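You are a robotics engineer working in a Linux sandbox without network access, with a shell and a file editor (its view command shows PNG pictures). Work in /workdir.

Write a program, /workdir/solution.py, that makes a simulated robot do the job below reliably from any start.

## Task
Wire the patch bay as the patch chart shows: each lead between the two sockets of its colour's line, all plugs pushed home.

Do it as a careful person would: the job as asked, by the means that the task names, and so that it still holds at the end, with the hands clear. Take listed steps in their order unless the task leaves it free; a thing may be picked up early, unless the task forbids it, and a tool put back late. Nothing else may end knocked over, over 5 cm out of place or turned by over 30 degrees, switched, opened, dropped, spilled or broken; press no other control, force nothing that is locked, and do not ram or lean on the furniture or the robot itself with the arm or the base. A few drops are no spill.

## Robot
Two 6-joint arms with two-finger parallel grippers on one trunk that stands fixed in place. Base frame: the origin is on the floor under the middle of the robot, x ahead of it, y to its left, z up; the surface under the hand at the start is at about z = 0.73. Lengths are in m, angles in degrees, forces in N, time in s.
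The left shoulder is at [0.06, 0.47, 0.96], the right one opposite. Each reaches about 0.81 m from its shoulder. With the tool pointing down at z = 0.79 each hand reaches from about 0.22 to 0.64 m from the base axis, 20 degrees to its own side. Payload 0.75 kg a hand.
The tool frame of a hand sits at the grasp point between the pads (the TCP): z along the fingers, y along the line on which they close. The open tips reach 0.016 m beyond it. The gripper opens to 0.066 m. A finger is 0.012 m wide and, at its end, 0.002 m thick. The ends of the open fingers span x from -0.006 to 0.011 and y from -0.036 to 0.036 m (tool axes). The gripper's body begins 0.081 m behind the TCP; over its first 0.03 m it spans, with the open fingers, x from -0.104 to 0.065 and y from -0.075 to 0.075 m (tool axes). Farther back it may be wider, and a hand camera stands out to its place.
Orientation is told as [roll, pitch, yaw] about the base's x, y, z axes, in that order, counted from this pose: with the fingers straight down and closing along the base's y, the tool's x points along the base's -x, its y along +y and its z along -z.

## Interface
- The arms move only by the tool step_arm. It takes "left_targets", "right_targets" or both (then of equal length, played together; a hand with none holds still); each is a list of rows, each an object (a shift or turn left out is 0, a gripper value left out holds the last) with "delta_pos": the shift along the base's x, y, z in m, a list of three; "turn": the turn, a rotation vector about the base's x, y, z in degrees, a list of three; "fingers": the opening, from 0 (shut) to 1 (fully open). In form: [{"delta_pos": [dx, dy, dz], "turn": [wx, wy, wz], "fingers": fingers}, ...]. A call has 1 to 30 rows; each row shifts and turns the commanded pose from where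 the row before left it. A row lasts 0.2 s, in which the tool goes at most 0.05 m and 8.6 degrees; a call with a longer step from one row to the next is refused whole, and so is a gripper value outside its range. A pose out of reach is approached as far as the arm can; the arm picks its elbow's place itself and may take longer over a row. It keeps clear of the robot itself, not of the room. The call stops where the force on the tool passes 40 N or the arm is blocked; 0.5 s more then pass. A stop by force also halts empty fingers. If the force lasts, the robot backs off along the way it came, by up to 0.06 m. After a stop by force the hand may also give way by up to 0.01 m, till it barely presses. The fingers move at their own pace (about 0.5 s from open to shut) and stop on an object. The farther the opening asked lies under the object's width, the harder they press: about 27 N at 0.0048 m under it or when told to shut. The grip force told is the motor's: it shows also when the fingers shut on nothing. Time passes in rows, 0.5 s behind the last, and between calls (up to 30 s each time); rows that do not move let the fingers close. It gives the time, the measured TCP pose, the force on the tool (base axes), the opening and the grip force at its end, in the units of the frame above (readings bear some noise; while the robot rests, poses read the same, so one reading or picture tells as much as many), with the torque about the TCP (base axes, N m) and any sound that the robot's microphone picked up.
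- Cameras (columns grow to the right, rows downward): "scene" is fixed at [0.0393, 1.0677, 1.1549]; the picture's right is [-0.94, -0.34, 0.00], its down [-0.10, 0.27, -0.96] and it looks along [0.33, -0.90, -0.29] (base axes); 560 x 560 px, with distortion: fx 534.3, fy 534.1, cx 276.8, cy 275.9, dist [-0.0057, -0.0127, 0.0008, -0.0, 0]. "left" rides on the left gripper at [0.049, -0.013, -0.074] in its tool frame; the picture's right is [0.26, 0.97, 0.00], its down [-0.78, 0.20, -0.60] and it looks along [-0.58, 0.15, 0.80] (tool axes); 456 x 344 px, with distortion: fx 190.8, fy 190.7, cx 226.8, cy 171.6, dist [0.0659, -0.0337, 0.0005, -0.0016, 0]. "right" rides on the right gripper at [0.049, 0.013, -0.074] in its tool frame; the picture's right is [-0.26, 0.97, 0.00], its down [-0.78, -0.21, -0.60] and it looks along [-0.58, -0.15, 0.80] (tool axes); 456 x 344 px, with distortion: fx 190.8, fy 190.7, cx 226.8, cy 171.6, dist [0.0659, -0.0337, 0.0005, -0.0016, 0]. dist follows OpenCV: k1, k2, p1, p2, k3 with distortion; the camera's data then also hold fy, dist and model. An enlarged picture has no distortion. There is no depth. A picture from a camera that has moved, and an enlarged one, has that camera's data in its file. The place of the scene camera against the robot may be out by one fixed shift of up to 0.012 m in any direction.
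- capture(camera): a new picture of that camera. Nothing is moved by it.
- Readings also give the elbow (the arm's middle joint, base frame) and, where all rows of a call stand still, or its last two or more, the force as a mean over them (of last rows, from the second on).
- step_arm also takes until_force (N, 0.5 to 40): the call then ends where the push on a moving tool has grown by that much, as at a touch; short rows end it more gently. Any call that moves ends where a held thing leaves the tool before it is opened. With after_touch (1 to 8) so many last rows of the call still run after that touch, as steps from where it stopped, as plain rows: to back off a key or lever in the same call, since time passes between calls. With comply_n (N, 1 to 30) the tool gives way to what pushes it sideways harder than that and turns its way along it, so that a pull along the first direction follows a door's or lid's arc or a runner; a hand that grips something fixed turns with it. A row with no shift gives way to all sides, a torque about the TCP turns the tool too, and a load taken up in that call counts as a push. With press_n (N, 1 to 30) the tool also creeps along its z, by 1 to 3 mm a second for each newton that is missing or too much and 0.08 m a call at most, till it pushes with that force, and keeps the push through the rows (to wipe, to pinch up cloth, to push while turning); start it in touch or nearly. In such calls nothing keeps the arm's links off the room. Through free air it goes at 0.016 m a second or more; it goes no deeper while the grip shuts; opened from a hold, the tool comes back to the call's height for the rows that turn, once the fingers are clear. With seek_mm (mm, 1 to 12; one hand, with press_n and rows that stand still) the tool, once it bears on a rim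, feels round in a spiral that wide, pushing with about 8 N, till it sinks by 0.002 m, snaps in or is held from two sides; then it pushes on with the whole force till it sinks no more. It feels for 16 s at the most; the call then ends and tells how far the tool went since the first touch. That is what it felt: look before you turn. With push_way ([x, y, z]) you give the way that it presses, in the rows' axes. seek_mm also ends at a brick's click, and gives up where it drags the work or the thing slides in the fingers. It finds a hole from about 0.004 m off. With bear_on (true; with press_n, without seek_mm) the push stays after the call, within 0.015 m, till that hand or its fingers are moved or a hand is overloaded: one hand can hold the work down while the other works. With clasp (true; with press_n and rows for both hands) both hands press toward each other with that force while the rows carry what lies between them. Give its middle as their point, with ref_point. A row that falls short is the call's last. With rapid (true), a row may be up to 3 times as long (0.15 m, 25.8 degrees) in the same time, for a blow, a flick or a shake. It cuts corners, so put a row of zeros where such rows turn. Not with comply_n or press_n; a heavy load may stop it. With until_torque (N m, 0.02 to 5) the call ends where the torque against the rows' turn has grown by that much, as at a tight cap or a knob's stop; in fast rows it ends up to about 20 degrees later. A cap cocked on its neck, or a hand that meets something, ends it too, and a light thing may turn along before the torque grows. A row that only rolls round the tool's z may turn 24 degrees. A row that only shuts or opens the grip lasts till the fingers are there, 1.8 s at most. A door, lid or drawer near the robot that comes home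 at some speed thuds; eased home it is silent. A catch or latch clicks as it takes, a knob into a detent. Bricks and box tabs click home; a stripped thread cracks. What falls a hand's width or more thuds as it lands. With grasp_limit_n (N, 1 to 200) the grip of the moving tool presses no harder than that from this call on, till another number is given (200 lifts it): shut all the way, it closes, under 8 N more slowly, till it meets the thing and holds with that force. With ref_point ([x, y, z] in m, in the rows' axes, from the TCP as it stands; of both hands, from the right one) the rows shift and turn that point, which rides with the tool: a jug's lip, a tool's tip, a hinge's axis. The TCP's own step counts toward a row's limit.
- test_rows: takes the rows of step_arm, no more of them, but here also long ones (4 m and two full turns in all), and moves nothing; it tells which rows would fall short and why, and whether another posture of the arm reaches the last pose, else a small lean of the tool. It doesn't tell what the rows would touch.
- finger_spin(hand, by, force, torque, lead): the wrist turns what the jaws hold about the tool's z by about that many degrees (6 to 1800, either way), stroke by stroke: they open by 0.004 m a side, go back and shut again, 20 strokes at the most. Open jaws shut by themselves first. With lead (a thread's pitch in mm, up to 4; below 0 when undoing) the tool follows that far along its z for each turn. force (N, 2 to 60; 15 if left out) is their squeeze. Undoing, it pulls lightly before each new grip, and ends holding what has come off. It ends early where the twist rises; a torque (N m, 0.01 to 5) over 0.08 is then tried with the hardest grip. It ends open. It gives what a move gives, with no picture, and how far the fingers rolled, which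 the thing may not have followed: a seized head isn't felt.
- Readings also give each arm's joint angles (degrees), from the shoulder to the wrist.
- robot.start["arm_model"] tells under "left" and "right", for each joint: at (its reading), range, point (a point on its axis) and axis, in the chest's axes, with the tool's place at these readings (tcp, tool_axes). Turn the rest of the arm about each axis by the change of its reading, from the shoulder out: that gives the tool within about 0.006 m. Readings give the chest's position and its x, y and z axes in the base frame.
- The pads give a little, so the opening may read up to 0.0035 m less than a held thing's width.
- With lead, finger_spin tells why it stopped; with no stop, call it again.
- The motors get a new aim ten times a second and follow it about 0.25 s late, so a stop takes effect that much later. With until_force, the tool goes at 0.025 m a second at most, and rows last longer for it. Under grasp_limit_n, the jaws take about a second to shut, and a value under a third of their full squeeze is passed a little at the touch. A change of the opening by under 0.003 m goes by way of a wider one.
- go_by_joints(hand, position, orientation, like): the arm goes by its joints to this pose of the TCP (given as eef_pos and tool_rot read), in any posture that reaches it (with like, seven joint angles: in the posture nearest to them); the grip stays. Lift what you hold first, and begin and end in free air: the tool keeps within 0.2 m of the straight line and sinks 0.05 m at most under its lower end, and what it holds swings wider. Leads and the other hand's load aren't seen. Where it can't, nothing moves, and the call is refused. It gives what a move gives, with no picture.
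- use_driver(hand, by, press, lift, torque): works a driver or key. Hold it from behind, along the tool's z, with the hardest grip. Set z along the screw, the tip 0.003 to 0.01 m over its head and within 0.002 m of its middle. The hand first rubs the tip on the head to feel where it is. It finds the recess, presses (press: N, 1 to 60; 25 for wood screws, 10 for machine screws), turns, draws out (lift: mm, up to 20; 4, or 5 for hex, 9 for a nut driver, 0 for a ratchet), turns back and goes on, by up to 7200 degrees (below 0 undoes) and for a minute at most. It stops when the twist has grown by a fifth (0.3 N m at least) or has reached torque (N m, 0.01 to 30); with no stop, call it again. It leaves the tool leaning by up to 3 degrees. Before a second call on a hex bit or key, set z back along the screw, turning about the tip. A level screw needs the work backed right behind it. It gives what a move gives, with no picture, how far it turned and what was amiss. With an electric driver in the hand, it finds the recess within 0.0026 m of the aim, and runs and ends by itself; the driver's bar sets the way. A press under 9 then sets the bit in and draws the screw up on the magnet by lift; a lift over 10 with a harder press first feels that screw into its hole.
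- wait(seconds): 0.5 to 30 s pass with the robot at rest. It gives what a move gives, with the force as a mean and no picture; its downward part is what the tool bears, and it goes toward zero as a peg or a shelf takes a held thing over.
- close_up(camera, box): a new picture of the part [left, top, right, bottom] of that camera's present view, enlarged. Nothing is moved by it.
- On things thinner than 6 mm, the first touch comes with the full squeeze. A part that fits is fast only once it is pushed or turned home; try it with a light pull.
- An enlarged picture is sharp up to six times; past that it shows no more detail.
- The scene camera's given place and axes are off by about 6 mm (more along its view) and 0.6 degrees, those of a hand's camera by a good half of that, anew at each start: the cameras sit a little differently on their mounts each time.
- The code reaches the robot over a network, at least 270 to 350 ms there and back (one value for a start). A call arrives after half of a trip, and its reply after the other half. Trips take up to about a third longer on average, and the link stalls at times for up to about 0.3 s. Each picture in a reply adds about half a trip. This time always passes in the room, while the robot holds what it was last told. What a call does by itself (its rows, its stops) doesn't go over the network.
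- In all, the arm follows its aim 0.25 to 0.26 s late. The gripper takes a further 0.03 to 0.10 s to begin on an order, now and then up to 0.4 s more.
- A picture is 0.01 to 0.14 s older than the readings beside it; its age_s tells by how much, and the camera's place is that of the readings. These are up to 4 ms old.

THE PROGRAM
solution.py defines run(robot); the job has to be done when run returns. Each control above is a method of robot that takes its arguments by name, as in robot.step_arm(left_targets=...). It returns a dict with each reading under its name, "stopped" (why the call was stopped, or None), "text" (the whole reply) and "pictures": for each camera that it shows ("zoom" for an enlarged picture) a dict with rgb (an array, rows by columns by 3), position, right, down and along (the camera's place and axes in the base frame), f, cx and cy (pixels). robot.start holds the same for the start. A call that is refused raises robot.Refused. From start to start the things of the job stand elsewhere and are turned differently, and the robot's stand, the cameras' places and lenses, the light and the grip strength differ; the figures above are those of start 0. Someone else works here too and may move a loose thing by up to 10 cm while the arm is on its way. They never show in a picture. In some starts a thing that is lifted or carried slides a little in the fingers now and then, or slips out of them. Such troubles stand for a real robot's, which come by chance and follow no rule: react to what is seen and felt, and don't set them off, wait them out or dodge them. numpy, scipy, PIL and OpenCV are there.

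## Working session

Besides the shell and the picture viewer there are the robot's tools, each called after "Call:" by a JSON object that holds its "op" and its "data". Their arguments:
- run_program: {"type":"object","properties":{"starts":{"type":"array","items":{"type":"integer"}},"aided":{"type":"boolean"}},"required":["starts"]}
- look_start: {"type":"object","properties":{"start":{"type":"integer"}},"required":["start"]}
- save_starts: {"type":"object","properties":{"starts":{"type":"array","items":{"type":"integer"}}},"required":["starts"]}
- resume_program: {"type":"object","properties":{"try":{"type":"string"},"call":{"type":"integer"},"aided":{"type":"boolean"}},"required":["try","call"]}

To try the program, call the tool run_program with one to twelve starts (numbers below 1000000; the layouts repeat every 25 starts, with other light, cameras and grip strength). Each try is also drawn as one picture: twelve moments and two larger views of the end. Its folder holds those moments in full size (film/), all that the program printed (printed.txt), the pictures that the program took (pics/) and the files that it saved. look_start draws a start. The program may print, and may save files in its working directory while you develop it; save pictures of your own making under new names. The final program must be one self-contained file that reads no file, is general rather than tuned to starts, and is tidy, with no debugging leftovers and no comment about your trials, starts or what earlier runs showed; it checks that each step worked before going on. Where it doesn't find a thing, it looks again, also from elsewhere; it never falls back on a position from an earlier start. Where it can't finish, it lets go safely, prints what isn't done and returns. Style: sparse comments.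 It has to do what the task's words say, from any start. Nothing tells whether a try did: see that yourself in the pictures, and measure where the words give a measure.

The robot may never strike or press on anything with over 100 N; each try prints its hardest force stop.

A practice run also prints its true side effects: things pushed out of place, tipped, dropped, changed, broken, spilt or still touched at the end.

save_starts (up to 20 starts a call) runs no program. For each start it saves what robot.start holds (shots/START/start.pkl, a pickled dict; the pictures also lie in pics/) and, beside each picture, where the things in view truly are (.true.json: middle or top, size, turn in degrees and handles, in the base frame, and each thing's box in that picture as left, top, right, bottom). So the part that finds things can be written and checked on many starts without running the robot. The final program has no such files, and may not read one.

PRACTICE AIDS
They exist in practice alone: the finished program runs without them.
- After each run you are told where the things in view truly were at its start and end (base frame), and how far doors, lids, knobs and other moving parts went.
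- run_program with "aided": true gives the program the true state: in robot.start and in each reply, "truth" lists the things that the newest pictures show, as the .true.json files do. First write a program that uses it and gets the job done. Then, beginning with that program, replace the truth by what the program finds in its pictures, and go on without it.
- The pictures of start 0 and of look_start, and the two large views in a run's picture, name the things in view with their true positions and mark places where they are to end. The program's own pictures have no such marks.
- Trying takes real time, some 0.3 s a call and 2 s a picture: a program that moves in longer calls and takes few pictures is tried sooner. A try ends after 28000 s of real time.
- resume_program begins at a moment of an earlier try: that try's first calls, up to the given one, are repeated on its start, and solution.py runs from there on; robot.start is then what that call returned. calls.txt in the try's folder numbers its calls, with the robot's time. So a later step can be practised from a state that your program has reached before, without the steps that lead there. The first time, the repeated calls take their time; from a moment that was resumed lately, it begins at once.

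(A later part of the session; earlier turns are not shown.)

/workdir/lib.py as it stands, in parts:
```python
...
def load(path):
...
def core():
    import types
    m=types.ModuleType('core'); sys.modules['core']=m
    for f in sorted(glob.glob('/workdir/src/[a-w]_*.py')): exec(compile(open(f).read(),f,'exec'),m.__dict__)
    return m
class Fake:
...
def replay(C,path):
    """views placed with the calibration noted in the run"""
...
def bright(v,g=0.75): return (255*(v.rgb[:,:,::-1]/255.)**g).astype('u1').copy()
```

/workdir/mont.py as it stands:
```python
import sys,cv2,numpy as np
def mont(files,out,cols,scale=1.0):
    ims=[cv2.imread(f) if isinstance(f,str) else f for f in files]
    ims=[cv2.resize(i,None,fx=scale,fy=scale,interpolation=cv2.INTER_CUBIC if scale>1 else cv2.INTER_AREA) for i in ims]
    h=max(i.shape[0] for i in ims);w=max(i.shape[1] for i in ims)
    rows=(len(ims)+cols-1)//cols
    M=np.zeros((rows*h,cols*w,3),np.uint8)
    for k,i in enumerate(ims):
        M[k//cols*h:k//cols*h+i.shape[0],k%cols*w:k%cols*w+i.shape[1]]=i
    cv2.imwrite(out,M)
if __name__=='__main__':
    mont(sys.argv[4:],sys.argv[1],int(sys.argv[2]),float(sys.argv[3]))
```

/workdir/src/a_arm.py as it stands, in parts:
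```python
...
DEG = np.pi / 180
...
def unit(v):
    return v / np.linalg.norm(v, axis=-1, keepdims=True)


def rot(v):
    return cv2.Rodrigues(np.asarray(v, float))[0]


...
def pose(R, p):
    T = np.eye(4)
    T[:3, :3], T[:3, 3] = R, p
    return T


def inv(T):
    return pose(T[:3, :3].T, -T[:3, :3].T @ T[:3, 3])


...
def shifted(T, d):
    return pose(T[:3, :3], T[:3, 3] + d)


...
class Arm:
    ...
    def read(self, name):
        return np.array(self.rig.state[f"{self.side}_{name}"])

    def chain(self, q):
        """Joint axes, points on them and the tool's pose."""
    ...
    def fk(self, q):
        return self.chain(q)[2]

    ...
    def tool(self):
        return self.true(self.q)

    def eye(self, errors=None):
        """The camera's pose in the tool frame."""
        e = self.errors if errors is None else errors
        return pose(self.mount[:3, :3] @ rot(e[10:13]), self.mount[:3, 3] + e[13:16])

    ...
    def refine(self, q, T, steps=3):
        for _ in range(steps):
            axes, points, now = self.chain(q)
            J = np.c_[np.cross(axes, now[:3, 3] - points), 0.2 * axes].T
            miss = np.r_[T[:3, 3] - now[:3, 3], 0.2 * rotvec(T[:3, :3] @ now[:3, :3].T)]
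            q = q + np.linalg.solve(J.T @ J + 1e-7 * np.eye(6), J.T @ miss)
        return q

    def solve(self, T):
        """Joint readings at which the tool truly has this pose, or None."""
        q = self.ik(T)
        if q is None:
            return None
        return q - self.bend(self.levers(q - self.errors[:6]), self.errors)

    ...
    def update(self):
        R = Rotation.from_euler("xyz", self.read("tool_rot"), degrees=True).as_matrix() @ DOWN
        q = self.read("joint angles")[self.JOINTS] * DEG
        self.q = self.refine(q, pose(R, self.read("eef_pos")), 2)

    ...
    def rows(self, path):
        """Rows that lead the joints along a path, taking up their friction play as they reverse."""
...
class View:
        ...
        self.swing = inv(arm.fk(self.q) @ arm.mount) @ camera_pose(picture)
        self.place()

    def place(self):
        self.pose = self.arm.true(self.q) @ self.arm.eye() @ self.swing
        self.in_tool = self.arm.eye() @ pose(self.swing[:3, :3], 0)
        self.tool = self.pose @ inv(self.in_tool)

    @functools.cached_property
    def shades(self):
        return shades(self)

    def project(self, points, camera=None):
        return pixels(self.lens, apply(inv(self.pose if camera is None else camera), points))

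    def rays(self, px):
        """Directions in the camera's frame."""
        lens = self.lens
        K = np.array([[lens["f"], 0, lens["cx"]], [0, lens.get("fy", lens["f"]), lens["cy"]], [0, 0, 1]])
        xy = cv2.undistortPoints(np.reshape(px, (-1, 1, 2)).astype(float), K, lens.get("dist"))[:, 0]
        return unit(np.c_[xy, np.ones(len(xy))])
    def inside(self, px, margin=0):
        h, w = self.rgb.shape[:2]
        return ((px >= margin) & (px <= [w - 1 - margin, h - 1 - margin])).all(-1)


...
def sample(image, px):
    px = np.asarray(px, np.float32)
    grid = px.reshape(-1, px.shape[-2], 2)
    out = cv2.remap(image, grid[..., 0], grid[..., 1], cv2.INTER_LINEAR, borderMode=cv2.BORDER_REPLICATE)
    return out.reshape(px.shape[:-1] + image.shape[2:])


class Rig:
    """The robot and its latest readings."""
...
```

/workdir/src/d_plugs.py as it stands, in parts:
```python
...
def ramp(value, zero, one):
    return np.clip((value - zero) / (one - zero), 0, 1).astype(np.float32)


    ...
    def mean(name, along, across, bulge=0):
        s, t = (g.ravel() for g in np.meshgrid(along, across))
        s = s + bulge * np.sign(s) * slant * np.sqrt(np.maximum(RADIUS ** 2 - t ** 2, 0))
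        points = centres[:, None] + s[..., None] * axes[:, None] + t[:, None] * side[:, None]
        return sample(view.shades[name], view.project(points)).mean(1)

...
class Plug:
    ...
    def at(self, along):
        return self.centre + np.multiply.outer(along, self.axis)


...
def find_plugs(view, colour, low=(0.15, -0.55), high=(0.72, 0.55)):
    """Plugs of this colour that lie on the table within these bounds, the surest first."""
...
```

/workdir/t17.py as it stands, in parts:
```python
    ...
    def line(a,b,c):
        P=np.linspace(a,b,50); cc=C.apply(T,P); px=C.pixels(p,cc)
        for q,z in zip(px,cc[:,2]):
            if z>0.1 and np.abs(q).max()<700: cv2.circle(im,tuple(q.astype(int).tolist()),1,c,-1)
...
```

View /workdir/v/a.png

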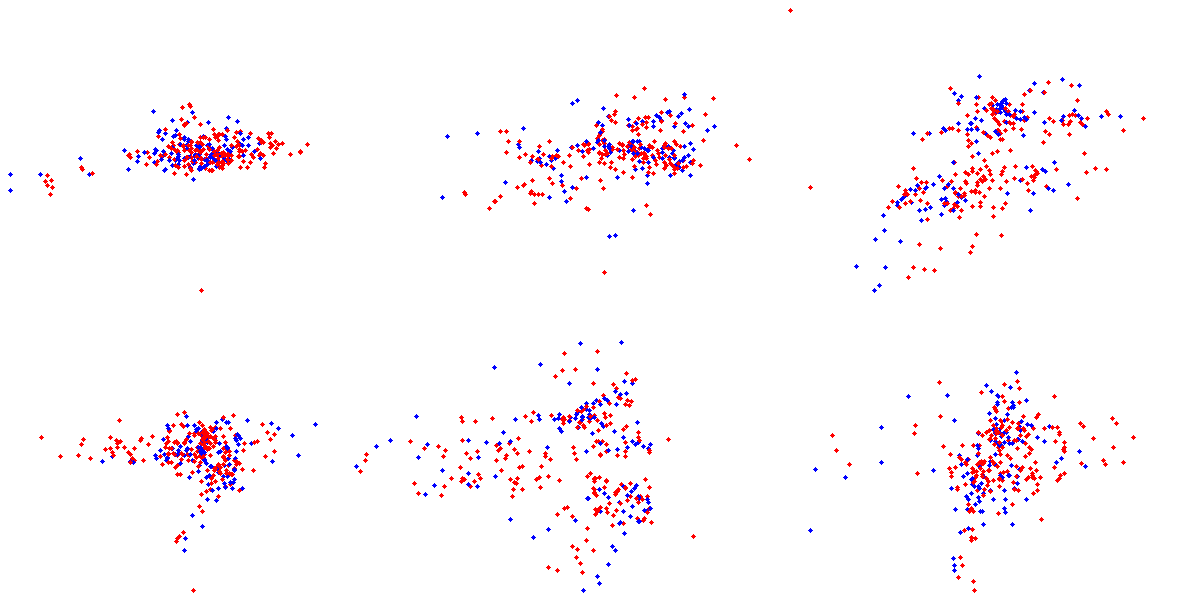

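```bash
cd /workdir && cat > t20.py <<'E'
from lib import *
C=core()
np.set_printoptions(precision=2)
for s in (0,2,9,20):
    log=load(f'runs/008_start{s}/rec.pkl'); rig=C.Rig(Fake(log[0][2])); n=0; cmd=None
    for name,args,r in log[1:]:
        if name=='note': continue
        n+=1
        if 'heard' in r: print(s,n,r['heard'])
        if name!='step_arm': continue
        a=rig.arms['right_targets' in args]; rows=args[a.side+'_targets']
        push=len(rows)==2 and 'turn' not in rows[0] and 'delta_pos' in rows[0]
        def tq():
            ax,pt,T=a.chain(a.q); return -(np.cross(ax,T[:3,3]-pt)@a.read('force')+ax@a.read('wrist_torque'))
        if push and cmd is None: cmd=a.fk(a.q); t0=tq(); print(s,a.side,'q',a.q/C.DEG,t0)
        if not push: cmd=None
        rig.state.update(r)
        for b in rig.arms: b.update()
        if push:
            cmd=C.shifted(cmd,2*np.array(rows[0]['delta_pos'])); qc=a.refine(a.q,cmd,5)
            print('   dq',(qc-a.q)/C.DEG,'dtau',tq()-t0,'F',a.read('force'),a.read('wrist_torque'))
E
python3 t20.py; grep -h "=====\|seek\|push[0-9]\|stopped\|heard" runs/008_start{2,9,20}/log.txt | sed 's/(the readings are from after the stop); the commanded pose is now the measured one//; s/Tq.*tip/tip/;s/.stops so far.*//' | cut -c1-200
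```

```text
0 77 snap
0 left q [ 54.23  39.39  89.49 -25.26  40.67  77.81] [-0.01 -0.41 -2.96 -0.33 -1.81 -0.03]
   dq [-0.09 -0.05  0.02 -0.04  0.19 -0.06] dtau [-0.11 -0.34 -0.16 -0.11  0.12 -0.03] F [-7.1  7.3  1.9] [-0.07 -0.06  0.04]
   dq [-0.73  0.1  -0.36 -0.24 -0.33 -0.41] dtau [-0.4   0.9  -1.19 -0.33 -0.9  -0.17] F [-12.1  11.5   6.4] [-0.06 -0.16  0.19]
   dq [-0.75 -0.39 -0.08 -0.66 -0.7  -0.29] dtau [-0.25 -0.98 -1.66 -0.38 -0.78 -0.07] F [-10.4  10.1   2.5] [0.01 0.05 0.11]
   dq [-1.38 -0.16 -0.56 -0.86 -1.35 -0.73] dtau [-1.05  0.06 -3.83 -0.8  -2.38 -0.17] F [-19.   16.9   7.8] [-0.12 -0.16  0.17]
   dq [-1.87 -0.1  -0.98 -1.52 -1.79 -0.47] dtau [-1.66  0.23 -5.25 -1.24 -3.41 -0.3 ] F [-24.1  20.3  10.3] [-0.16 -0.09  0.29]
0 108 snap
2 right q [ 51.16  43.83  80.63 -23.3   41.98  72.95] [-0.26 -0.45 -3.62 -0.32 -2.17  0.15]
   dq [-0.2  -0.04  0.07  0.24 -0.03 -0.81] dtau [ 0.15 -0.04 -0.16 -0.16 -0.12 -0.21] F [-10.2 -10.    3.4] [ 0.14 -0.09 -0.01]
   dq [-0.33  0.04 -0.23  0.15 -0.09 -0.84] dtau [ 0.29 -0.81 -0.86 -0.17 -0.45 -0.17] F [-10.9 -10.9   2.5] [ 0.07 -0.08  0.  ]
   dq [-0.56  0.01 -0.11 -0.16 -0.76 -0.84] dtau [-0.07 -0.03 -1.92 -0.41 -1.46 -0.3 ] F [-16.2 -14.8   5.8] [ 0.11 -0.14 -0.12]
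   dq [-0.71  0.06 -0.26 -0.32 -1.07 -0.83] dtau [-0.77  0.82 -2.53 -0.58 -2.19 -0.27] F [-20.6 -17.2   8.8] [ 0.09 -0.14 -0.1 ]
   dq [-1.24  0.27 -0.67 -0.75 -2.   -0.85] dtau [-1.05  1.63 -4.37 -0.87 -3.91 -0.34] F [-28.1 -23.6  13.4] [ 0.1  -0.12 -0.17]
   dq [-1.87  0.89 -1.88 -0.47 -2.18 -1.71] dtau [-0.3   3.57  6.5   0.43  3.37 -0.1 ] F [3.  4.  3.8] [0.16 0.13 0.11]
9 right q [ 54.99  49.68  69.07 -21.26  50.58  71.86] [ 0.93 -1.11 -3.98 -0.36 -2.65 -0.07]
   dq [-0.45  0.03 -0.15 -0.1  -0.15 -0.31] dtau [-0.95 -0.47 -0.88 -0.22 -0.5   0.  ] F [-11.7 -13.4   2.7] [ 0.08 -0.09 -0.04]
   dq [-1.05 -0.02 -0.64 -0.52 -0.42 -0.41] dtau [-1.4  -0.9  -2.32 -0.56 -1.52 -0.14] F [-16.2 -17.1   3.8] [ 0.1  -0.14 -0.18]
   dq [-1.58 -0.29 -0.95 -0.93 -0.6  -0.66] dtau [-2.24 -2.56 -4.07 -1.04 -2.33 -0.2 ] F [-20.3 -19.5   2.5] [ 0.13 -0.15 -0.24]
   dq [-2.   -0.63 -1.14 -1.43 -0.92 -0.64] dtau [-2.24 -4.07 -5.65 -1.25 -3.15 -0.22] F [-23.  -22.6   1.5] [ 0.18 -0.12 -0.24]
9 left q [ 56.92  56.43  58.76 -12.72  38.29  68.98] [ 0.07 -0.74 -3.67 -0.21 -2.51 -0.05]
   dq [ 0.09  0.16 -0.07 -0.29 -0.16  0.16] dtau [ 0.75 -0.33 -0.35  0.17 -0.28  0.04] F [-9.5 15.2  3.3] [-0.1  -0.06 -0.01]
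   dq [-0.46  0.17 -0.28 -0.34 -0.38 -0.07] dtau [-0.16  0.02 -0.93 -0.05 -0.88 -0.1 ] F [-13.7  18.1   5.1] [-0.13 -0.17  0.17]
   dq [-1.06  0.04 -0.74 -0.53 -0.46 -0.17] dtau [-1.32 -1.57 -2.15 -0.36 -1.41 -0.11] F [-16.5  19.    3.5] [-0.15 -0.14  0.16]
   dq [-1.61 -0.21 -0.88 -0.76 -0.72 -0.17] dtau [-1.7  -2.86 -3.38 -0.55 -2.16 -0.18] F [-19.2  21.6   2.8] [-0.16 -0.11  0.23]
20 left q [ 55.15  48.19  72.51 -22.08  46.27  66.59] [ 0.4  -1.06 -3.67 -0.37 -2.32 -0.09]
   dq [ 0.05  0.02 -0.01 -0.19  0.25  0.37] dtau [-0.49  0.05 -0.02 -0.06  0.02  0.03] F [-9.1 10.2  2.3] [-0.09 -0.11  0.03]
   dq [-0.59  0.11 -0.43 -0.42 -0.04  0.09] dtau [-0.69  0.43 -1.14 -0.24 -0.97 -0.05] F [-13.4  14.5   4.8] [-0.12 -0.16  0.11]
   dq [-1.22 -0.22 -0.57 -0.77 -0.6  -0.13] dtau [-1.35 -0.37 -2.8  -0.66 -2.02 -0.2 ] F [-18.3  18.1   5.4] [-0.13 -0.21  0.27]
   dq [-1.67 -0.62 -0.8  -1.23 -0.96 -0.26] dtau [-1.78 -2.85 -5.13 -1.12 -3.01 -0.23] F [-22.1  21.4   3. ] [-0.21 -0.14  0.27]
[51 t=95.6] ===== red left 0 -20
[70 t=131.7]    step_arm stopped in row 2 (left hand): the force on the tool passed its limit at 40 N  ['the left tool went since the first touch: [0.0059, -0.0005, -0.0009]', 
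[70 t=131.7] seek F [  7.  -10.2  -3.5] tip [ 3.8925 -9.3659 -7.1208] ax [-4.9439 -4.9551]
[73 t=140.9]    step_arm stopped in row 2 (left hand): the force on the tool passed its limit at 40 N  ['the left tool went since the first touch: [0.0006, -0.0023, -0.0092]', 
[73 t=140.9] seek2 F [ 10.1 -14.   -3.8] tip [  4.36   -16.822  -15.8081] ax [-7.6903 -8.769 ]
[78 t=148.5] ===== white right 0 0
[97 t=172.8] push0 F [-10.2 -10.    3.4] tip [2.9856 0.3478 0.6614] ax [-0.4848  0.4609]
[98 t=174.1] push1 F [-10.9 -10.9   2.5] tip [ 8.7486 -0.0839 -0.4508] ax [-0.4871  0.2107]
[99 t=175.3] push2 F [-16.2 -14.8   5.8] tip [13.806   0.1696 -1.0753] ax [-0.6851 -0.242 ]
[100 t=176.5] push3 F [-20.6 -17.2   8.8] tip [19.2614 -0.0321 -2.0438] ax [-0.7363 -0.5949]
[101 t=177.8] push4 F [-28.1 -23.6  13.4] tip [19.8535  0.1448 -3.7509] ax [-0.7931 -1.4798]
[102 t=179.1]    step_arm stopped in row 2 (right hand): the force on the tool passed its limit at 40 N  [
[102 t=179.1] push5 F [3.  4.  3.8] tip [20.198   0.1966 -4.2391] ax [-0.9118 -1.8189]
[105 t=185.7]    step_arm stopped in row 2 (right hand): the force on the tool passed its limit at 40 N  ['the right tool went since the first touch: [0.0028, 0.0003, 0.0003]', 
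[105 t=185.7] seek2 F [7. 8. 3.] tip [22.5474 -0.0205 -5.0926] ax [-0.7941 -4.2193]
[110 t=193.9] ===== blue right -10 0
[129 t=226.3]    step_arm stopped in row 2 (right hand): the force on the tool passed its limit at 40 N  ['the right tool went since the first touch: [0.002, 0.0039, 0.0026]', 
[129 t=226.3] seek F [ 7.3 10.5  0.4] tip [ 6.1015 12.1727 -2.4131] ax [ 1.6244 -3.0867]
[132 t=234.5]    step_arm stopped in row 2 (right hand): the force on the tool passed its limit at 40 N  ['the right tool went since the first touch: [0.0012, 0.0026, -0.0061]', 
[132 t=234.5] seek2 F [12.8 17.9 -3.1] tip [  7.0895  18.197  -10.2127] ax [ 2.7387 -6.4563]
[55 t=96.7] ===== red left 0 0
[74 t=126.4]    step_arm stopped in row 2 (left hand): the force on the tool passed its limit at 40 N  ['the left tool went since the first touch: [0.0103, 0.0012, -0.0035]', 
[74 t=126.4] seek F [ 1.7 -3.4  1.7] tip [13.838  -0.9027 -8.116 ] ax [-0.5557 -2.8537]
[77 t=132.6]    step_arm stopped in row 2 (left hand): the force on the tool passed its limit at 40 N  ['the left tool went since the first touch: [0.0012, 0.0002, -0.0024]', 
[77 t=132.6] seek2 F [ 2.5 -3.7  2. ] tip [ 14.2772  -0.4538 -12.217 ] ax [-0.8975 -5.2441]
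[82 t=140.4] ===== white right 0 0
[101 t=164.5] push0 F [-11.7 -13.4   2.7] tip [0.5072 4.8086 1.2114] ax [0.3273 0.3126]
[102 t=165.7] push1 F [-16.2 -17.1   3.8] tip [ 0.7008  6.0357 -3.0198] ax [ 0.5134 -0.4087]
[103 t=166.9] push2 F [-20.3 -19.5   2.5] tip [ 1.6727  7.3556 -8.5489] ax [ 0.5366 -1.1222]
[104 t=168.2] push3 F [-23.  -22.6   1.5] tip [  3.3318   8.1822 -14.3646] ax [ 0.6158 -1.9403]
[107 t=174.8]    step_arm stopped in row 2 (right hand): the force on the tool passed its limit at 40 N  ['the right tool went since the first touch: [0.0067, 0.0018, -0.007]', 
[107 t=174.8] seek2 F [ 8.3 12.1  0.7] tip [  9.8686  10.1913 -22.5113] ax [ 1.1874 -3.2719]
[112 t=182.1] ===== purple right 0 0
[131 t=212.0]    step_arm stopped in row 2 (right hand): it sank and bears again, or is held from two sides; the commanded pose is now the measured one ['the right tool went since the first touch: [0.
[131 t=212.0] seek F [1.3 1.4 1.8] tip [16.5083  1.1974 -5.3648] ax [ 0.2724 -2.1377]
[134 t=220.4]    step_arm stopped in row 2 (right hand): the force on the tool passed its limit at 40 N  ['the right tool went since the first touch: [0.0208, -0.0007, -0.0008]', 
[134 t=220.4] seek2 F [4.4 4.1 0. ] tip [37.1674  0.4583 -7.1058] ax [ 0.7294 -3.9738]
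[139 t=227.2] ===== green left 0 -20
[158 t=253.3] push0 F [-9.5 15.2  3.3] tip [ 4.0625 -1.1449 -1.4374] ax [ 0.0773 -0.1976]
[159 t=254.7] push1 F [-13.7  18.1   5.1] tip [ 5.9863 -3.6113 -3.319 ] ax [-0.1848 -0.5075]
[160 t=255.9] push2 F [-16.5  19.    3.5] tip [ 6.3557 -5.7503 -8.4171] ax [-0.5789 -1.0399]
[161 t=257.2] push3 F [-19.2  21.6   2.8] tip [  7.5327  -8.1655 -13.2099] ax [-0.9662 -1.5686]
[164 t=263.3]    step_arm stopped in row 2 (left hand): the force on the tool passed its limit at 40 N  ['the left tool went since the first touch: [0.006, -0.0067, -0.0085]', 
[164 t=263.3] seek2 F [ 10.6 -15.   -0.2] tip [ 13.006  -15.762  -23.1968] ax [-2.1705 -3.1438]
[57 t=108.2] ===== red left 0 0
[76 t=150.6] seek F [-17.4  -1.2 -11.2] tip [  7.1488  -6.3619 -10.1603] ax [-3.7336 -5.0104]
[79 t=155.6]    step_arm stopped in row 2 (left hand): the held thing left the tool; the commanded pose is now the measured one ['the left tool went since the first touch: [0.0331, -0.0003, 0.0198]', 
[79 t=155.6] seek2 F [ 7.  -9.5 -1.7] tip [40.985  -5.5726 14.2077] ax [-2.4921 -2.7447]
[84 t=162.8] ===== white left 0 0
[103 t=187.4] push0 F [-9.1 10.2  2.3] tip [ 3.894  -0.7717 -0.5607] ax [0.0867 0.051 ]
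[104 t=188.7] push1 F [-13.4  14.5   4.8] tip [ 4.7701 -3.1151 -2.7717] ax [-0.0675 -0.4642]
[105 t=190.0] push2 F [-18.3  18.1   5.4] tip [ 5.1588 -4.7981 -8.1835] ax [-0.0994 -1.2757]
[106 t=191.3] push3 F [-22.1  21.4   3. ] tip [  6.2488  -5.6179 -14.896 ] ax [-0.0711 -2.1923]
[109 t=203.6]    step_arm stopped in row 2 (left hand): the force on the tool passed its limit at 40 N  ['the left tool went since the first touch: [0.0009, -0.0007, 0.0041]', 
[109 t=203.6] seek2 F [ 1.5 -1.1  0.8] tip [  6.6191  -7.5172 -12.874 ] ax [-1.0489 -4.5691]
[114 t=211.0] ===== green left 0 0
[133 t=247.6]    step_arm stopped in row 2 (left hand): it sank and bears again, or is held from two sides; the commanded pose is now the measured one ['the left tool went since the first touch: [0.00
[133 t=247.6] seek F [-2.2  3.7 -0.3] tip [ 9.0567 -8.3172  1.7261] ax [-3.4357 -4.2384]
[136 t=255.5]    step_arm stopped in row 2 (left hand): the force on the tool passed its limit at 40 N  ['the left tool went since the first touch: [0.0005, -0.0027, -0.0059]', 
[136 t=255.5] seek2 F [ 10.  -15.9  -2.8] tip [  9.2631 -15.2336  -5.1872] ax [-5.0248 -7.7261]
```

```bash
cd /workdir && cat > t21.py <<'E'
from lib import *
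C=core()
np.set_printoptions(precision=2)
D=[]
for path in sorted(glob.glob('runs/00[78]_*/rec.pkl')):
    log=load(path); rig=C.Rig(Fake(log[0][2])); n=0
    for name,args,r in log[1:]:
        if name!='step_arm': continue
        i=int('right_targets' in args); a=rig.arms[i]; rows=args[a.side+'_targets']; q0=a.q.copy()
        rig.state.update(r)
        for b in rig.arms: b.update()
        if len(rows)<3 or 'turn' not in rows[-1] or r['stopped'] or a.fk(a.q)[2,3]<0.8: continue
        T=a.fk(a.q); w=rows[-1]; Tp=C.pose(C.rot(-np.array(w['turn'])*C.DEG)@T[:3,:3],T[:3,3]-w['delta_pos']); d=(a.q-a.refine(a.q,Tp,4))/C.DEG
        ax,pt,T=a.chain(a.q); Jp=np.cross(ax,T[:3,3]-pt)
        D.append((d,Jp,ax,a.read('force'),a.read('wrist_torque'),path,i))
pickle.dump(D,open('v/D.pkl','wb'))
S=[x for x in D if (np.abs(x[0][:3])>0.5).all()]; print(len(D),len(S))
for name in('ls','three','exact','damp.1','damp.3'):
    A=[];y=[];A2=[];y2=[]
    for d,Jp,ax,F,M,_,_ in S:
        if name=='ls': P=np.linalg.pinv(Jp); Q=np.linalg.pinv(ax)@(np.eye(6)-Jp@P)
        elif name=='three': P=np.c_[np.linalg.inv(Jp[:3]),np.zeros((3,3))]; Q=np.c_[np.zeros((3,3)),np.linalg.inv(ax[3:])]
        elif name=='exact': W=np.linalg.inv(np.c_[Jp,ax]); P,Q=W[:3],W[3:]
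        else:
            J=np.c_[Jp,ax*0.02]; W=np.linalg.solve(J.T@J+(float(name[4:])*0.3)**2*np.eye(6),J.T); P,Q=W[:3],W[3:]*0.02
        A.append(np.c_[-P*np.tanh(d*5),-P[:,1:3]]); y.append(F); A2.append(-Q*np.tanh(d*5)); y2.append(M)
    A=np.concatenate(A);y=np.concatenate(y); k=np.linalg.lstsq(A,y,rcond=None)[0]; A2=np.concatenate(A2);y2=np.concatenate(y2); k2=np.linalg.lstsq(A2,y2,rcond=None)[0]
    print(name,k,(y-A@k).std(),y.std(),'|',k2,(y2-A2@k2).std(),y2.std())
E
python3 t21.py
```

```text
327 245
ls [   0.73    0.7     2.82    0.85   -0.41 -604.61   -0.04   -0.49] 2.099050693349144 5.0209840644558374 | [-0.07 -0.11  0.1   0.09  0.23  0.17] 0.044653998667710054 0.08184979510239723
three [ 0.44  0.65  1.65  0.    0.    0.   -0.02 -0.3 ] 2.3362730164047885 5.0209840644558374 | [0.   0.   0.   0.03 0.08 0.05] 0.04691182341530762 0.08184979510239723
exact [ 0.23  1.23  1.14  0.16  0.   -0.01 -0.04 -0.08] 1.213393217146893 5.0209840644558374 | [-0.05  0.01 -0.02  0.03  0.07  0.04] 0.05258349842470753 0.08184979510239723
damp.1 [ 0.9   1.03  2.59  0.8  -0.21 -0.66  0.03 -0.44] 1.8912295029107506 5.0209840644558374 | [-0.15  0.02 -0.04  0.29  0.43  0.37] 0.03492321187279962 0.08184979510239723
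damp.3 [ 0.92  1.03  3.1   0.8  -0.42 -4.65 -0.03 -0.5 ] 2.011591090158337 5.0209840644558374 | [ 0.21  0.05 -0.07  1.71  3.05  2.56] 0.03622054038598785 0.08184979510239723
```

```bash
cd /workdir && cat > t22.py <<'E'
from lib import *
C=core()
np.set_printoptions(precision=2)
D=[]
def feed(rig,calls):
    cmd=[a.fk(a.q) for a in rig.arms]; last=[None,None]
    for args,r in calls:
        rig.state.update(r)
        for i,a in enumerate(rig.arms):
            q0=a.q.copy(); a.update(); rows=args.get(a.side+'_targets')
            if not rows: continue
            for w in rows: cmd[i]=C.pose(C.rot(np.array(w.get('turn',[0,0,0]))*C.DEG)@cmd[i][:3,:3],cmd[i][:3,3]+w.get('delta_pos',[0,0,0]))
            if r['stopped'] or 'press_n' in args: cmd[i]=a.fk(a.q); last[i]=None; continue
            qc=a.refine(a.q,cmd[i],5); ax,pt,T=a.chain(a.q); F=a.read('force'); M=a.read('wrist_torque')
            J=np.c_[np.cross(ax,T[:3,3]-pt),ax]; P=np.linalg.inv(J)[:3]
            now=(qc-a.q,-np.linalg.solve(P[:,:3],F))
            if last[i] is not None and np.abs(a.q-q0).max()<0.1 and T[2,3]>0.8: D.append(np.r_[now[0]-last[i][0],now[1]-last[i][1]])
            last[i]=now
for path in sorted(glob.glob('runs/00[7]_*/rec.pkl')):
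    log=load(path); feed(C.Rig(Fake(log[0][2])),[(a,r) for n,a,r in log[1:] if n=='step_arm'])
D=np.array(D); print(len(D))
W=np.full((300,1200,3),255,'u1')
for j in range(3):
    x,y=D[:,j],D[:,6+j]; print(j,'kp',(y@y)/(x@y),(x@y)/(x@x),np.corrcoef(x,y)[0,1])
    for a,b in zip(x,y): cv2.circle(W,(int(200+j*400+a/np.abs(x).max()*190),int(150-b/np.abs(y).max()*140)),1,(255,0,0),-1)
cv2.imwrite('v/a.png',W)
E
python3 t22.py
```

```text
576
0 kp 165.64618045624948 45.478654865450686 0.5239110317595048
1 kp 156.50839122276543 141.82561007178518 0.9519665498077058
2 kp 190.3431585554595 132.41437587691502 0.8340613137922155
```

```bash
cd /workdir && cat > t23.py <<'E'
from lib import *
C=core()
np.set_printoptions(precision=2)
A=[];y=[];R=[]
for s in (0,2,9,20):
    log=load(f'runs/008_start{s}/rec.pkl'); rig=C.Rig(Fake(log[0][2])); n=0; cmd=None
    for name,args,r in log[1:]:
        if name!='step_arm': continue
        a=rig.arms['right_targets' in args]; rows=args[a.side+'_targets']
        push=len(rows)==2 and 'turn' not in rows[0] and 'delta_pos' in rows[0]
        if push and cmd is None: cmd=a.fk(a.q); F0=a.read('force')
        if not push: cmd=None
        rig.state.update(r)
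        for b in rig.arms: b.update()
        if push and not r['stopped']:
            cmd=C.shifted(cmd,2*np.array(rows[0]['delta_pos'])); dq=a.refine(a.q,cmd,5)-a.q
            ax,pt,T=a.chain(a.q); J=np.c_[np.cross(ax,T[:3,3]-pt),ax]; P=np.linalg.inv(J)[:3]
            A.append(-P*dq); y.append(a.read('force')-F0); R.append((J,dq,a.read('force'),a.read('wrist_torque')))
A=np.concatenate(A); y=np.concatenate(y); k=np.linalg.lstsq(A,y,rcond=None)[0]; print(k,(y-A@k).std(),y.std(), np.sqrt(np.diag(np.linalg.inv(A.T@A)))*(y-A@k).std())
print(np.linalg.inv(J)[:3])
E
python3 t23.py
```

```text
[ 89.52  35.47 122.49  28.71 -30.54  27.22] 3.558646371495045 6.8715280071721825 [ 40.35  52.97  17.42 116.61  35.7   44.23]
[[-1.5   2.09 -4.26  0.92  1.62 -2.54]
 [-1.08 -2.89  5.89 -0.56 -3.15  0.08]
 [-0.   -1.9   0.1   0.49  1.71 -0.76]]
```

```bash
cd /workdir && cat > t23.py <<'E'
from lib import *
C=core()
np.set_printoptions(precision=2)
for s in (0,2,9,20):
    log=load(f'runs/008_start{s}/rec.pkl'); rig=C.Rig(Fake(log[0][2])); n=0; cmd=None
    for name,args,r in log[1:]:
        if name!='step_arm': continue
        a=rig.arms['right_targets' in args]; rows=args[a.side+'_targets']
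        push=len(rows)==2 and 'turn' not in rows[0] and 'delta_pos' in rows[0]
        def tw():
            ax,pt,T=a.chain(a.q); return -np.cross(ax,pt[4]-pt)[:3]@a.read('force')
        if push and cmd is None: cmd=a.fk(a.q); t0=tw(); q0=a.q; print(s,a.side,t0)
        if not push: cmd=None
        rig.state.update(r)
        for b in rig.arms: b.update()
        if push and not r['stopped']:
            cmd=C.shifted(cmd,2*np.array(rows[0]['delta_pos'])); dq=a.refine(a.q,cmd,5)-a.q
            print('  moved',(a.q-q0)/C.DEG,'k*dq',dq*[45,150,160,10,37,10],'read',tw()-t0)
E
python3 t23.py
```

```text
0 left [-0.58  1.37 -1.18]
  moved [-0.69  0.76 -1.45  0.54  0.2  -1.25] k*dq [-0.07 -0.14  0.06 -0.01  0.12 -0.01] read [-0.07 -0.42 -0.24]
  moved [-0.82  1.34 -2.54  1.25  1.14 -2.2 ] k*dq [-0.58  0.26 -1.   -0.04 -0.21 -0.07] read [-0.79  1.77 -0.31]
  moved [-1.56  2.59 -4.35  2.19  1.97 -3.62] k*dq [-0.59 -1.02 -0.21 -0.12 -0.45 -0.05] read [-0.46 -0.13 -0.81]
  moved [-1.67  3.14 -5.44  2.9   3.11 -4.46] k*dq [-1.08 -0.43 -1.56 -0.15 -0.87 -0.13] read [-1.77  2.48 -1.4 ]
  moved [-1.9   3.89 -6.66  4.07  4.08 -6.  ] k*dq [-1.47 -0.26 -2.73 -0.26 -1.16 -0.08] read [-2.7   3.71 -1.76]
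2 right [-0.71  1.77 -1.4 ]
  moved [-0.5   0.9  -1.79  0.33  0.6  -0.49] k*dq [-0.16 -0.11  0.19  0.04 -0.02 -0.14] read [-0.07  0.02 -0.1 ]
  moved [-1.06  1.71 -3.29  0.99  1.27 -1.75] k*dq [-0.26  0.1  -0.65  0.03 -0.06 -0.15] read [ 0.02 -0.42 -0.47]
  moved [-1.5   2.66 -5.28  1.86  2.61 -3.02] k*dq [-0.44  0.03 -0.29 -0.03 -0.49 -0.15] read [-0.71  1.32 -0.56]
  moved [-2.01  3.57 -7.06  2.59  3.62 -4.29] k*dq [-0.56  0.16 -0.73 -0.06 -0.69 -0.15] read [-1.54  2.92 -0.42]
  moved [-2.13  4.37 -8.67  3.58  5.3  -5.52] k*dq [-0.97  0.7  -1.86 -0.13 -1.29 -0.15] read [-2.29  5.42 -0.58]
9 right [ 0.08  1.44 -1.43]
  moved [-0.26  0.88 -1.67  0.5   0.79 -0.86] k*dq [-0.35  0.07 -0.42 -0.02 -0.1  -0.05] read [-1.05  0.07 -0.34]
  moved [-0.35  1.87 -3.09  1.34  1.74 -1.93] k*dq [-0.82 -0.05 -1.79 -0.09 -0.27 -0.07] read [-1.86  0.63 -0.79]
  moved [-0.5   3.13 -4.78  2.15  2.66 -2.85] k*dq [-1.24 -0.76 -2.67 -0.16 -0.39 -0.11] read [-2.89 -0.17 -1.68]
  moved [-0.75  4.52 -6.71  3.07  3.77 -4.04] k*dq [-1.57 -1.65 -3.17 -0.25 -0.59 -0.11] read [-3.05 -0.85 -2.43]
9 left [-0.34  1.75 -1.17]
  moved [-0.78  0.89 -2.07  1.05  1.09 -1.51] k*dq [ 0.07  0.42 -0.2  -0.05 -0.1   0.03] read [ 0.67 -0.09 -0.11]
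  moved [-0.9   2.   -4.13  1.84  2.32 -2.58] k*dq [-0.36  0.44 -0.79 -0.06 -0.24 -0.01] read [-0.36  0.87 -0.08]
  moved [-0.96  3.32 -6.11  2.75  3.51 -3.76] k*dq [-0.83  0.1  -2.07 -0.09 -0.29 -0.03] read [-1.38 -0.13 -0.71]
  moved [-1.06  4.87 -8.61  3.67  4.99 -5.01] k*dq [-1.26 -0.56 -2.46 -0.13 -0.47 -0.03] read [-1.81 -0.66 -1.19]
20 left [-0.35  1.18 -1.43]
  moved [-0.74  0.9  -1.86  0.69  0.41 -1.61] k*dq [ 0.04  0.06 -0.03 -0.03  0.16  0.06] read [-0.42  0.07  0.  ]
  moved [-0.76  1.79 -3.41  1.44  1.41 -2.57] k*dq [-0.47  0.28 -1.19 -0.07 -0.03  0.02] read [-0.94  1.4  -0.17]
  moved [-0.8   3.13 -5.32  2.3   2.73 -3.57] k*dq [-0.96 -0.58 -1.59 -0.13 -0.39 -0.02] read [-1.96  1.65 -0.78]
  moved [-0.99  4.6  -7.24  3.26  3.91 -4.65] k*dq [-1.31 -1.63 -2.22 -0.21 -0.62 -0.05] read [-2.55  0.22 -2.05]
```

```bash
cd /workdir && cat > t24.py <<'E'
from lib import *
C=core()
np.set_printoptions(precision=2)
D=[]
def feed(rig,calls,show):
    cmd=[a.fk(a.q) for a in rig.arms]; last=[None,None]
    for args,r in calls:
        rig.state.update(r)
        for i,a in enumerate(rig.arms):
            q0=a.q.copy(); a.update(); rows=args.get(a.side+'_targets')
            if not rows: continue
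            for w in rows: cmd[i]=C.pose(C.rot(np.array(w.get('turn',[0,0,0]))*C.DEG)@cmd[i][:3,:3],cmd[i][:3,3]+w.get('delta_pos',[0,0,0]))
            qc=a.refine(a.q,cmd[i],5)
            if last[i] is not None and np.abs(a.q-q0).max()<0.1:
                D.append(np.r_[qc-last[i],a.q-q0]/C.DEG)
                if show and i==0: print(len(rows),'cmd',D[-1][:6],'got',D[-1][6:],'off',(qc-a.q)/C.DEG)
            last[i]=qc
for k,path in enumerate(sorted(glob.glob('runs/00[7]_*/rec.pkl'))):
    log=load(path); feed(C.Rig(Fake(log[0][2])),[(a,r) for n,a,r in log[1:] if n=='step_arm'],k==0)
D=np.array(D); print(len(D))
W=np.full((800,1200,3),255,'u1')
for j in range(6):
    cx,cy=200+j%3*400,200+j//3*400
    cv2.line(W,(cx-190,cy+190),(cx+190,cy-190),(200,200,200)); cv2.line(W,(cx-190,cy),(cx+190,cy),(200,200,200)); cv2.line(W,(cx,cy-190),(cx,cy+190),(200,200,200))
    for a,b in zip(D[:,j],D[:,6+j]):
        if max(abs(a),abs(b))<1.5: cv2.circle(W,(int(cx+a*125),int(cy-b*125)),1,(255,0,0),-1)
cv2.imwrite('v/a.png',W)
E
python3 t24.py
```

```text
1 cmd [ 0.  0. -0.  0.  0. -0.] got [ 0.05  0.23 -0.42  0.69  0.29 -0.45] off [ 0.01  0.99 -2.4   0.84  1.19 -0.93]
1 cmd [-0. -0.  0. -0. -0.  0.] got [ 0.01  0.04 -0.14  0.36  0.13 -0.  ] off [-0.    0.95 -2.26  0.48  1.06 -0.92]
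1 cmd [-0.  0. -0.  0. -0. -0.] got [ 0.05  0.02 -0.03 -0.19  0.17  0.09] off [-0.05  0.93 -2.23  0.68  0.89 -1.02]
1 cmd [ 0. -0. -0.  0.  0.  0.] got [-0.04  0.06 -0.01 -0.16 -0.18 -0.18] off [-0.01  0.86 -2.22  0.83  1.07 -0.84]
1 cmd [-1.79 -2.04 -1.06  1.17  0.55 -1.96] got [-1.22 -0.7  -1.32  1.13  0.89 -1.75] off [-0.59 -0.47 -1.96  0.87  0.73 -1.04]
1 cmd [-0.07 -0.29  0.81  0.07 -0.34 -0.28] got [ 0.03 -0.39  0.06  0.04 -0.29 -0.01] off [-0.68 -0.37 -1.21  0.9   0.68 -1.32]
1 cmd [-0.09  1.04  0.31  0.01 -0.05 -0.27] got [-0.21 -0.06  0.1   0.44 -0.01 -0.7 ] off [-0.57  0.74 -1.    0.47  0.64 -0.88]
1 cmd [ 0.53  0.17  0.19 -0.42 -0.06  0.42] got [-0.    0.05  0.13  0.02 -0.01 -0.15] off [-0.03  0.86 -0.93  0.04  0.59 -0.31]
1 cmd [-0.78  0.13  1.31 -1.01 -1.29  1.05] got [-0.25  0.01  1.27 -1.32 -1.03  0.57] off [-0.56  0.97 -0.89  0.34  0.34  0.17]
1 cmd [ 0.07  0.13  0.03  0.4  -0.25  0.51] got [-0.07  0.24  0.19  0.24 -0.37  0.91] off [-0.41  0.86 -1.05  0.49  0.46 -0.22]
1 cmd [ 0.46 -0.92 -0.81  0.03  0.32 -0.4 ] got [-0.01 -0.01  0.13 -0.05 -0.13  0.25] off [ 0.06 -0.04 -2.    0.57  0.92 -0.88]
1 cmd [ 0.08 -0.21 -0.3   0.07  0.25 -0.65] got [-0.02  0.   -0.6   0.5   0.45 -1.14] off [ 0.16 -0.25 -1.69  0.14  0.72 -0.39]
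1 cmd [ 1.    0.25  0.59 -0.47  0.39  1.32] got [ 0.91 -0.03  0.07 -0.55  0.14  0.82] off [ 0.24  0.04 -1.17  0.22  0.97  0.11]
1 cmd [0.1  0.55 0.02 0.39 0.07 0.53] got [ 0.15  0.03  0.17 -0.03  0.09  0.78] off [ 0.19  0.55 -1.32  0.63  0.95 -0.14]
1 cmd [-0.44  0.3  -0.81  0.11 -0.3  -0.26] got [-0.03 -0.04 -0.24  0.06 -0.01  0.04] off [-0.22  0.89 -1.9   0.69  0.65 -0.43]
1 cmd [-0.09  0.05  0.7   0.05 -0.03 -0.3 ] got [ 0.03  0.06  0.02  0.4  -0.01 -0.25] off [-0.34  0.88 -1.22  0.34  0.63 -0.48]
1 cmd [-0.44 -1.48  0.22 -0.24  0.39 -0.6 ] got [-0.29 -0.23  0.18 -0.24  0.41 -0.39] off [-0.49 -0.38 -1.19  0.34  0.62 -0.69]
1 cmd [-0.15 -0.11 -0.08  0.4  -0.34 -0.21] got [-0.05 -0.03 -0.    0.02  0.01 -0.07] off [-0.58 -0.46 -1.27  0.72  0.26 -0.83]
1 cmd [-0.1  -0.09 -0.07  0.04 -0.36 -0.15] got [-0.23 -0.19 -0.04  0.2  -0.58 -0.15] off [-0.45 -0.36 -1.3   0.57  0.48 -0.83]
1 cmd [ 0.53  0.82  0.17 -0.4   0.34  0.01] got [-0.02 -0.01 -0.03 -0.14  0.04 -0.12] off [ 0.09  0.48 -1.1   0.3   0.79 -0.7 ]
1 cmd [ 0.  0. -0.  0.  0. -0.] got [ 0.02 -0.01  0.2  -0.14 -0.03 -0.01] off [ 0.07  0.49 -1.31  0.44  0.82 -0.7 ]
1 cmd [ 0. -0.  0. -0. -0.  0.] got [ 0.03  0.04 -0.04 -0.03  0.11  0.05] off [ 0.04  0.45 -1.27  0.47  0.71 -0.75]
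1 cmd [ 0.  0. -0. -0. -0.  0.] got [-0.   -0.02  0.06 -0.01 -0.07 -0.08] off [ 0.05  0.47 -1.33  0.48  0.78 -0.67]
1 cmd [ 0.  0.  0.  0.  0. -0.] got [ 0.   -0.01  0.04 -0.02 -0.03  0.03] off [ 0.04  0.48 -1.37  0.5   0.81 -0.7 ]
576
```

View /workdir/v/a.png

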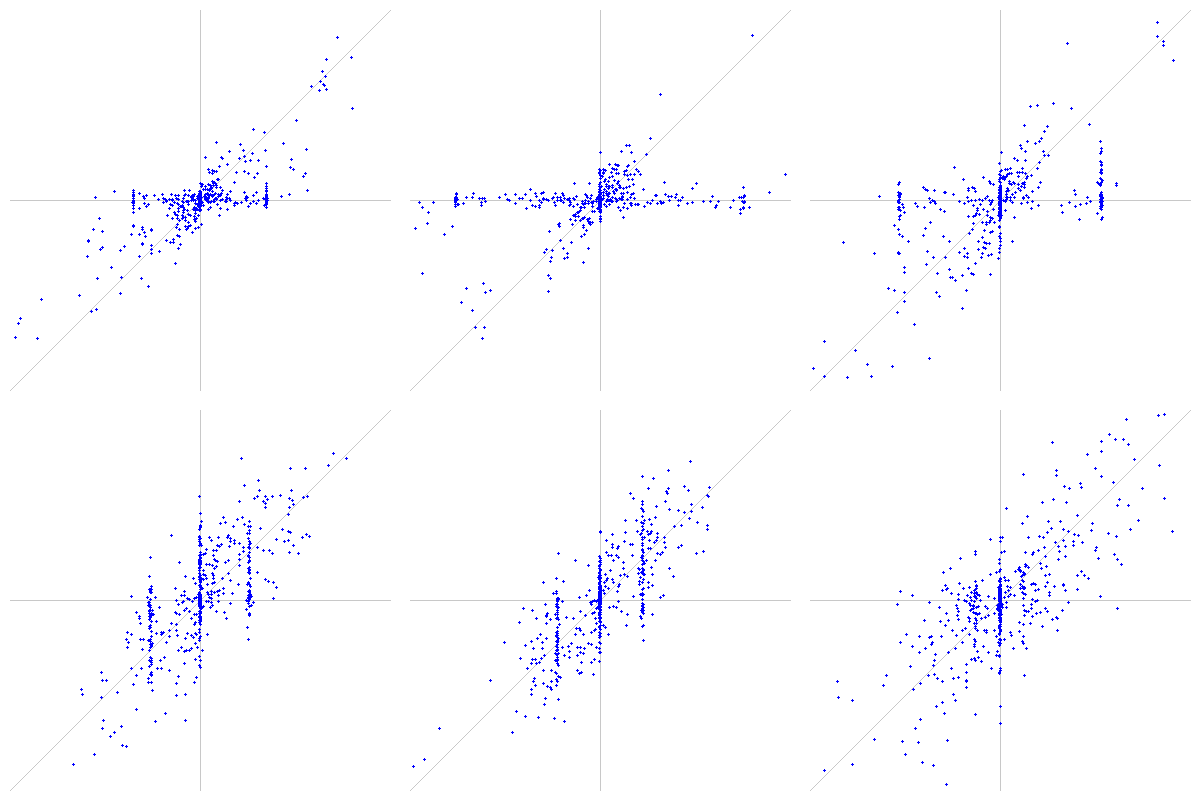

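```bash
cd /workdir && cat >> src/d_plugs.py <<'E'


# Edges of a plug: rims as (place, radius, +1 if it ends a part forwards), flanks as (from, to, radius, radius).
RIMS = [(-0.024, 0.003, -1), (-0.0137, 0.0067, -1), (0.0137, 0.0067, 1), (0.0455, 0.0028, 1), (-0.014, 0.0046, 1)]
FLANKS = [(-0.012, 0.012, 0.007, 0.007), (0.024, 0.043, 0.0031, 0.0031), (-0.022, -0.016, 0.0033, 0.0043)]


def outline(plug, eye):
    """Points on the outline of a plug seen from behind, and the outline's normals across the line of sight."""
    sight = plug.centre - eye
    side = unit(np.cross(plug.axis, sight))
    near = np.cross(plug.axis, side)
    height = -sight @ near
    points, tangents = [], []
    for place, radius, end in RIMS:
        angles = (np.r_[-60:61:12] if end > 0 else np.r_[112:145:8, -144:-111:8]) * DEG
        c, s = np.cos(angles)[:, None], np.sin(angles)[:, None]
        points.append(plug.at(place) + radius * (c * near + s * side))
        tangents.append(c * side - s * near)
    for first, last, *radii in FLANKS:
        for s in (1, -1):
            radius = np.linspace(*radii, 8)[:, None]
            points.append(plug.at(np.linspace(first, last, 8)) + radius * unit(s * side + near * radius / height))
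            tangents.append(np.gradient(points[-1], axis=0))
    points = np.concatenate(points)
    return points, unit(np.cross(np.concatenate(tangents), points - eye))


def edge_offsets(view, points, normals, reach):
    """How far along the normals the picture's edges lie, and how distinct they are."""
    cell = 0.25 * np.linalg.norm(points[0] - view.pose[:3, 3]) / view.lens["f"]
    t = np.arange(-int(2 * reach / cell) - 4, int(2 * reach / cell) + 5) * cell
    line = sample(view.soft, view.project(points[:, None] + t[:, None] * normals[:, None]))
    step, t = np.linalg.norm(line[:, 8:] - line[:, :-8], axis=2), t[4:-4]
    step = cv2.blur(step, (3, 1))
    peak = (step == cv2.dilate(step, np.ones((1, 7)))) * np.sqrt(step) * np.exp(-0.5 * (t / reach) ** 2)
    best = peak.argmax(1)
    return t[best], ramp(step[np.arange(len(best)), best], 0.15, 0.8) * (np.abs(t[best]) < 1.9 * reach)


def fit_outline(view, plug, prior, weights):
    """The plug whose outline follows the picture's edges; weights tie its shift and turn to the prior plug."""
    for reach in (0.001, 0.0007, 0.0005, 0.0004, 0.0003):
        points, normals = outline(plug, view.pose[:3, 3])
        offsets, trust = edge_offsets(view, points, normals, reach)
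        trust *= view.inside(view.project(points), 3)
        J = np.c_[normals, np.cross(points - plug.centre, normals)]
        back = np.r_[prior.centre - plug.centre, np.cross(plug.axis, prior.axis)]
        step = np.zeros(6)
        for _ in range(5):
            w = trust / (1 + ((offsets - J @ step) / (0.5 * reach)) ** 2) / 0.0004 ** 2
            step = np.linalg.solve(J.T * w @ J + weights, J.T @ (w * offsets) + weights @ back)
        agreed = np.mean(trust * (np.abs(offsets - J @ step) < 0.0003))
        plug = Plug(plug.colour, plug.centre + step[:3], rot(step[3:]) @ plug.axis, agreed)
    return plug
E
python3 - <<'E'
s=open('/workdir/src/a_arm.py').read()
s=s.replace('''    def project(self, points, camera=None):''','''    @functools.cached_property
    def soft(self):
        return cv2.GaussianBlur(np.sqrt(self.rgb.astype(np.float32) + 5), (0, 0), 0.8)

    def project(self, points, camera=None):''')
open('/workdir/src/a_arm.py','w').write(s)
E
cat > t25.py <<'E'
from lib import *
from mont import mont
C=core()
np.set_printoptions(precision=2)
def wts(R,sp,sr):
    W=np.zeros((6,6)); W[:3,:3]=R@np.diag(np.array(sp)**-2.)@R.T; W[3:,3:]=R@np.diag((np.array(sr)*C.DEG)**-2.)@R.T; return W
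S=[]
for s in (0,2,9,20):
    rig,bay,V=replay(C,f'runs/008_start{s}/rec.pkl')
    for v in V:
        if v.tag in('hover','low','down'):
            c=v.kw['colour']; at=v.pose[:3,3]+v.pose[:3,2]*(0.737-v.pose[2,3])/v.pose[2,2]
            f=C.find_plugs(v,c,at[:2]-0.025,at[:2]+0.025)
            if f and f[0].score>0.6 and abs(f[0].axis@v.tool[:3,1])<0.1: S.append((s,v,f[0]))
print(len(S))
W=wts(np.eye(3),[.003,.003,.0007],[2,2,5])
def show(out,sel):
    ims=[]
    for s,v,p in sel:
        q=C.fit_outline(v,p,p,W); pts,n=C.outline(q,v.pose[:3,3]); px=v.project(pts); im=cv2.resize(bright(v),None,fx=2,fy=2,interpolation=cv2.INTER_CUBIC)
        for a in px: cv2.circle(im,tuple((2*a+.5).round().astype(int).tolist()),1,(0,255,0),-1)
        c=(px.max(0)+px.min(0)).astype(int); ims.append(cv2.getRectSubPix(im,(300,520),tuple(map(float,c))))
    mont(ims,out,len(ims))
if __name__=='__main__':
  for it in range(5):
    # joint fit of the dimensions
    H=0;g=0;o=[]
    names=[('R',i,k) for i in range(5) for k in(0,1)]+[('F',i,k) for i in range(3) for k in(2,3)]
    for s,v,p in S:
        q=C.fit_outline(v,p,p,W); eye=v.pose[:3,3]; pts,n=C.outline(q,eye); off,tr=C.edge_offsets(v,pts,n,0.0006 if it<2 else 0.0004); cols=[]
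        for t,i,k in names:
            L=C.RIMS if t=='R' else C.FLANKS; old=L[i]; new=list(old); new[k]+=1e-4; L[i]=tuple(new); cols.append(((C.outline(q,eye)[0]-pts)*n).sum(1)/1e-4); L[i]=old
        D=np.array(cols).T; J=np.c_[n,np.cross(pts-q.centre,n)]; w=tr/(1+(off/0.0003)**2)/0.0004**2
        back=np.r_[p.centre-q.centre,np.cross(q.axis,p.axis)]
        A=J.T*w@J+W; B=J.T*w@D; H=H+D.T*w@D-B.T@np.linalg.solve(A,B); g=g+D.T@(w*off)-B.T@np.linalg.solve(A,J.T@(w*off)+W@back)
        o.append((q.score,(q.centre[2]-0.737)*1000,q.axis[2]/C.DEG))
    H=H+np.eye(len(g))/0.001**2; e=np.zeros(len(g)); e[2]=e[4]=1; H+=np.outer(e,e)*1e12
    d=np.linalg.solve(H,g)
    for (t,i,k),x in zip(names,d):
        L=C.RIMS if t=='R' else C.FLANKS; new=list(L[i]); new[k]+=x; L[i]=tuple(new)
    print(np.mean(o,0),np.std(o,0))
  print(np.array(C.RIMS)[:,:2]*1000,np.array(C.FLANKS)*1000)
  show('v/a.png',[x for x in S if x[1].tag=='low'][::3][:5])
E
python3 t25.py
```

```text
18
[ 0.61 -0.21 -0.72] [0.09 0.14 1.4 ]
[ 0.71 -0.07 -0.56] [0.12 0.23 1.35]
[ 0.74 -0.03 -0.49] [0.13 0.29 1.19]
[ 0.73 -0.05 -0.33] [0.14 0.28 1.16]
[ 0.75 -0.02 -0.33] [0.13 0.3  1.11]
[[-23.97   3.35]
 [-13.46   7.44]
 [ 13.46   7.  ]
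 [ 43.7    2.98]
 [-14.23   4.67]] [[-12.    12.     6.67   6.73]
 [ 24.    43.     3.15   3.11]
 [-22.   -16.     3.47   3.91]]
```

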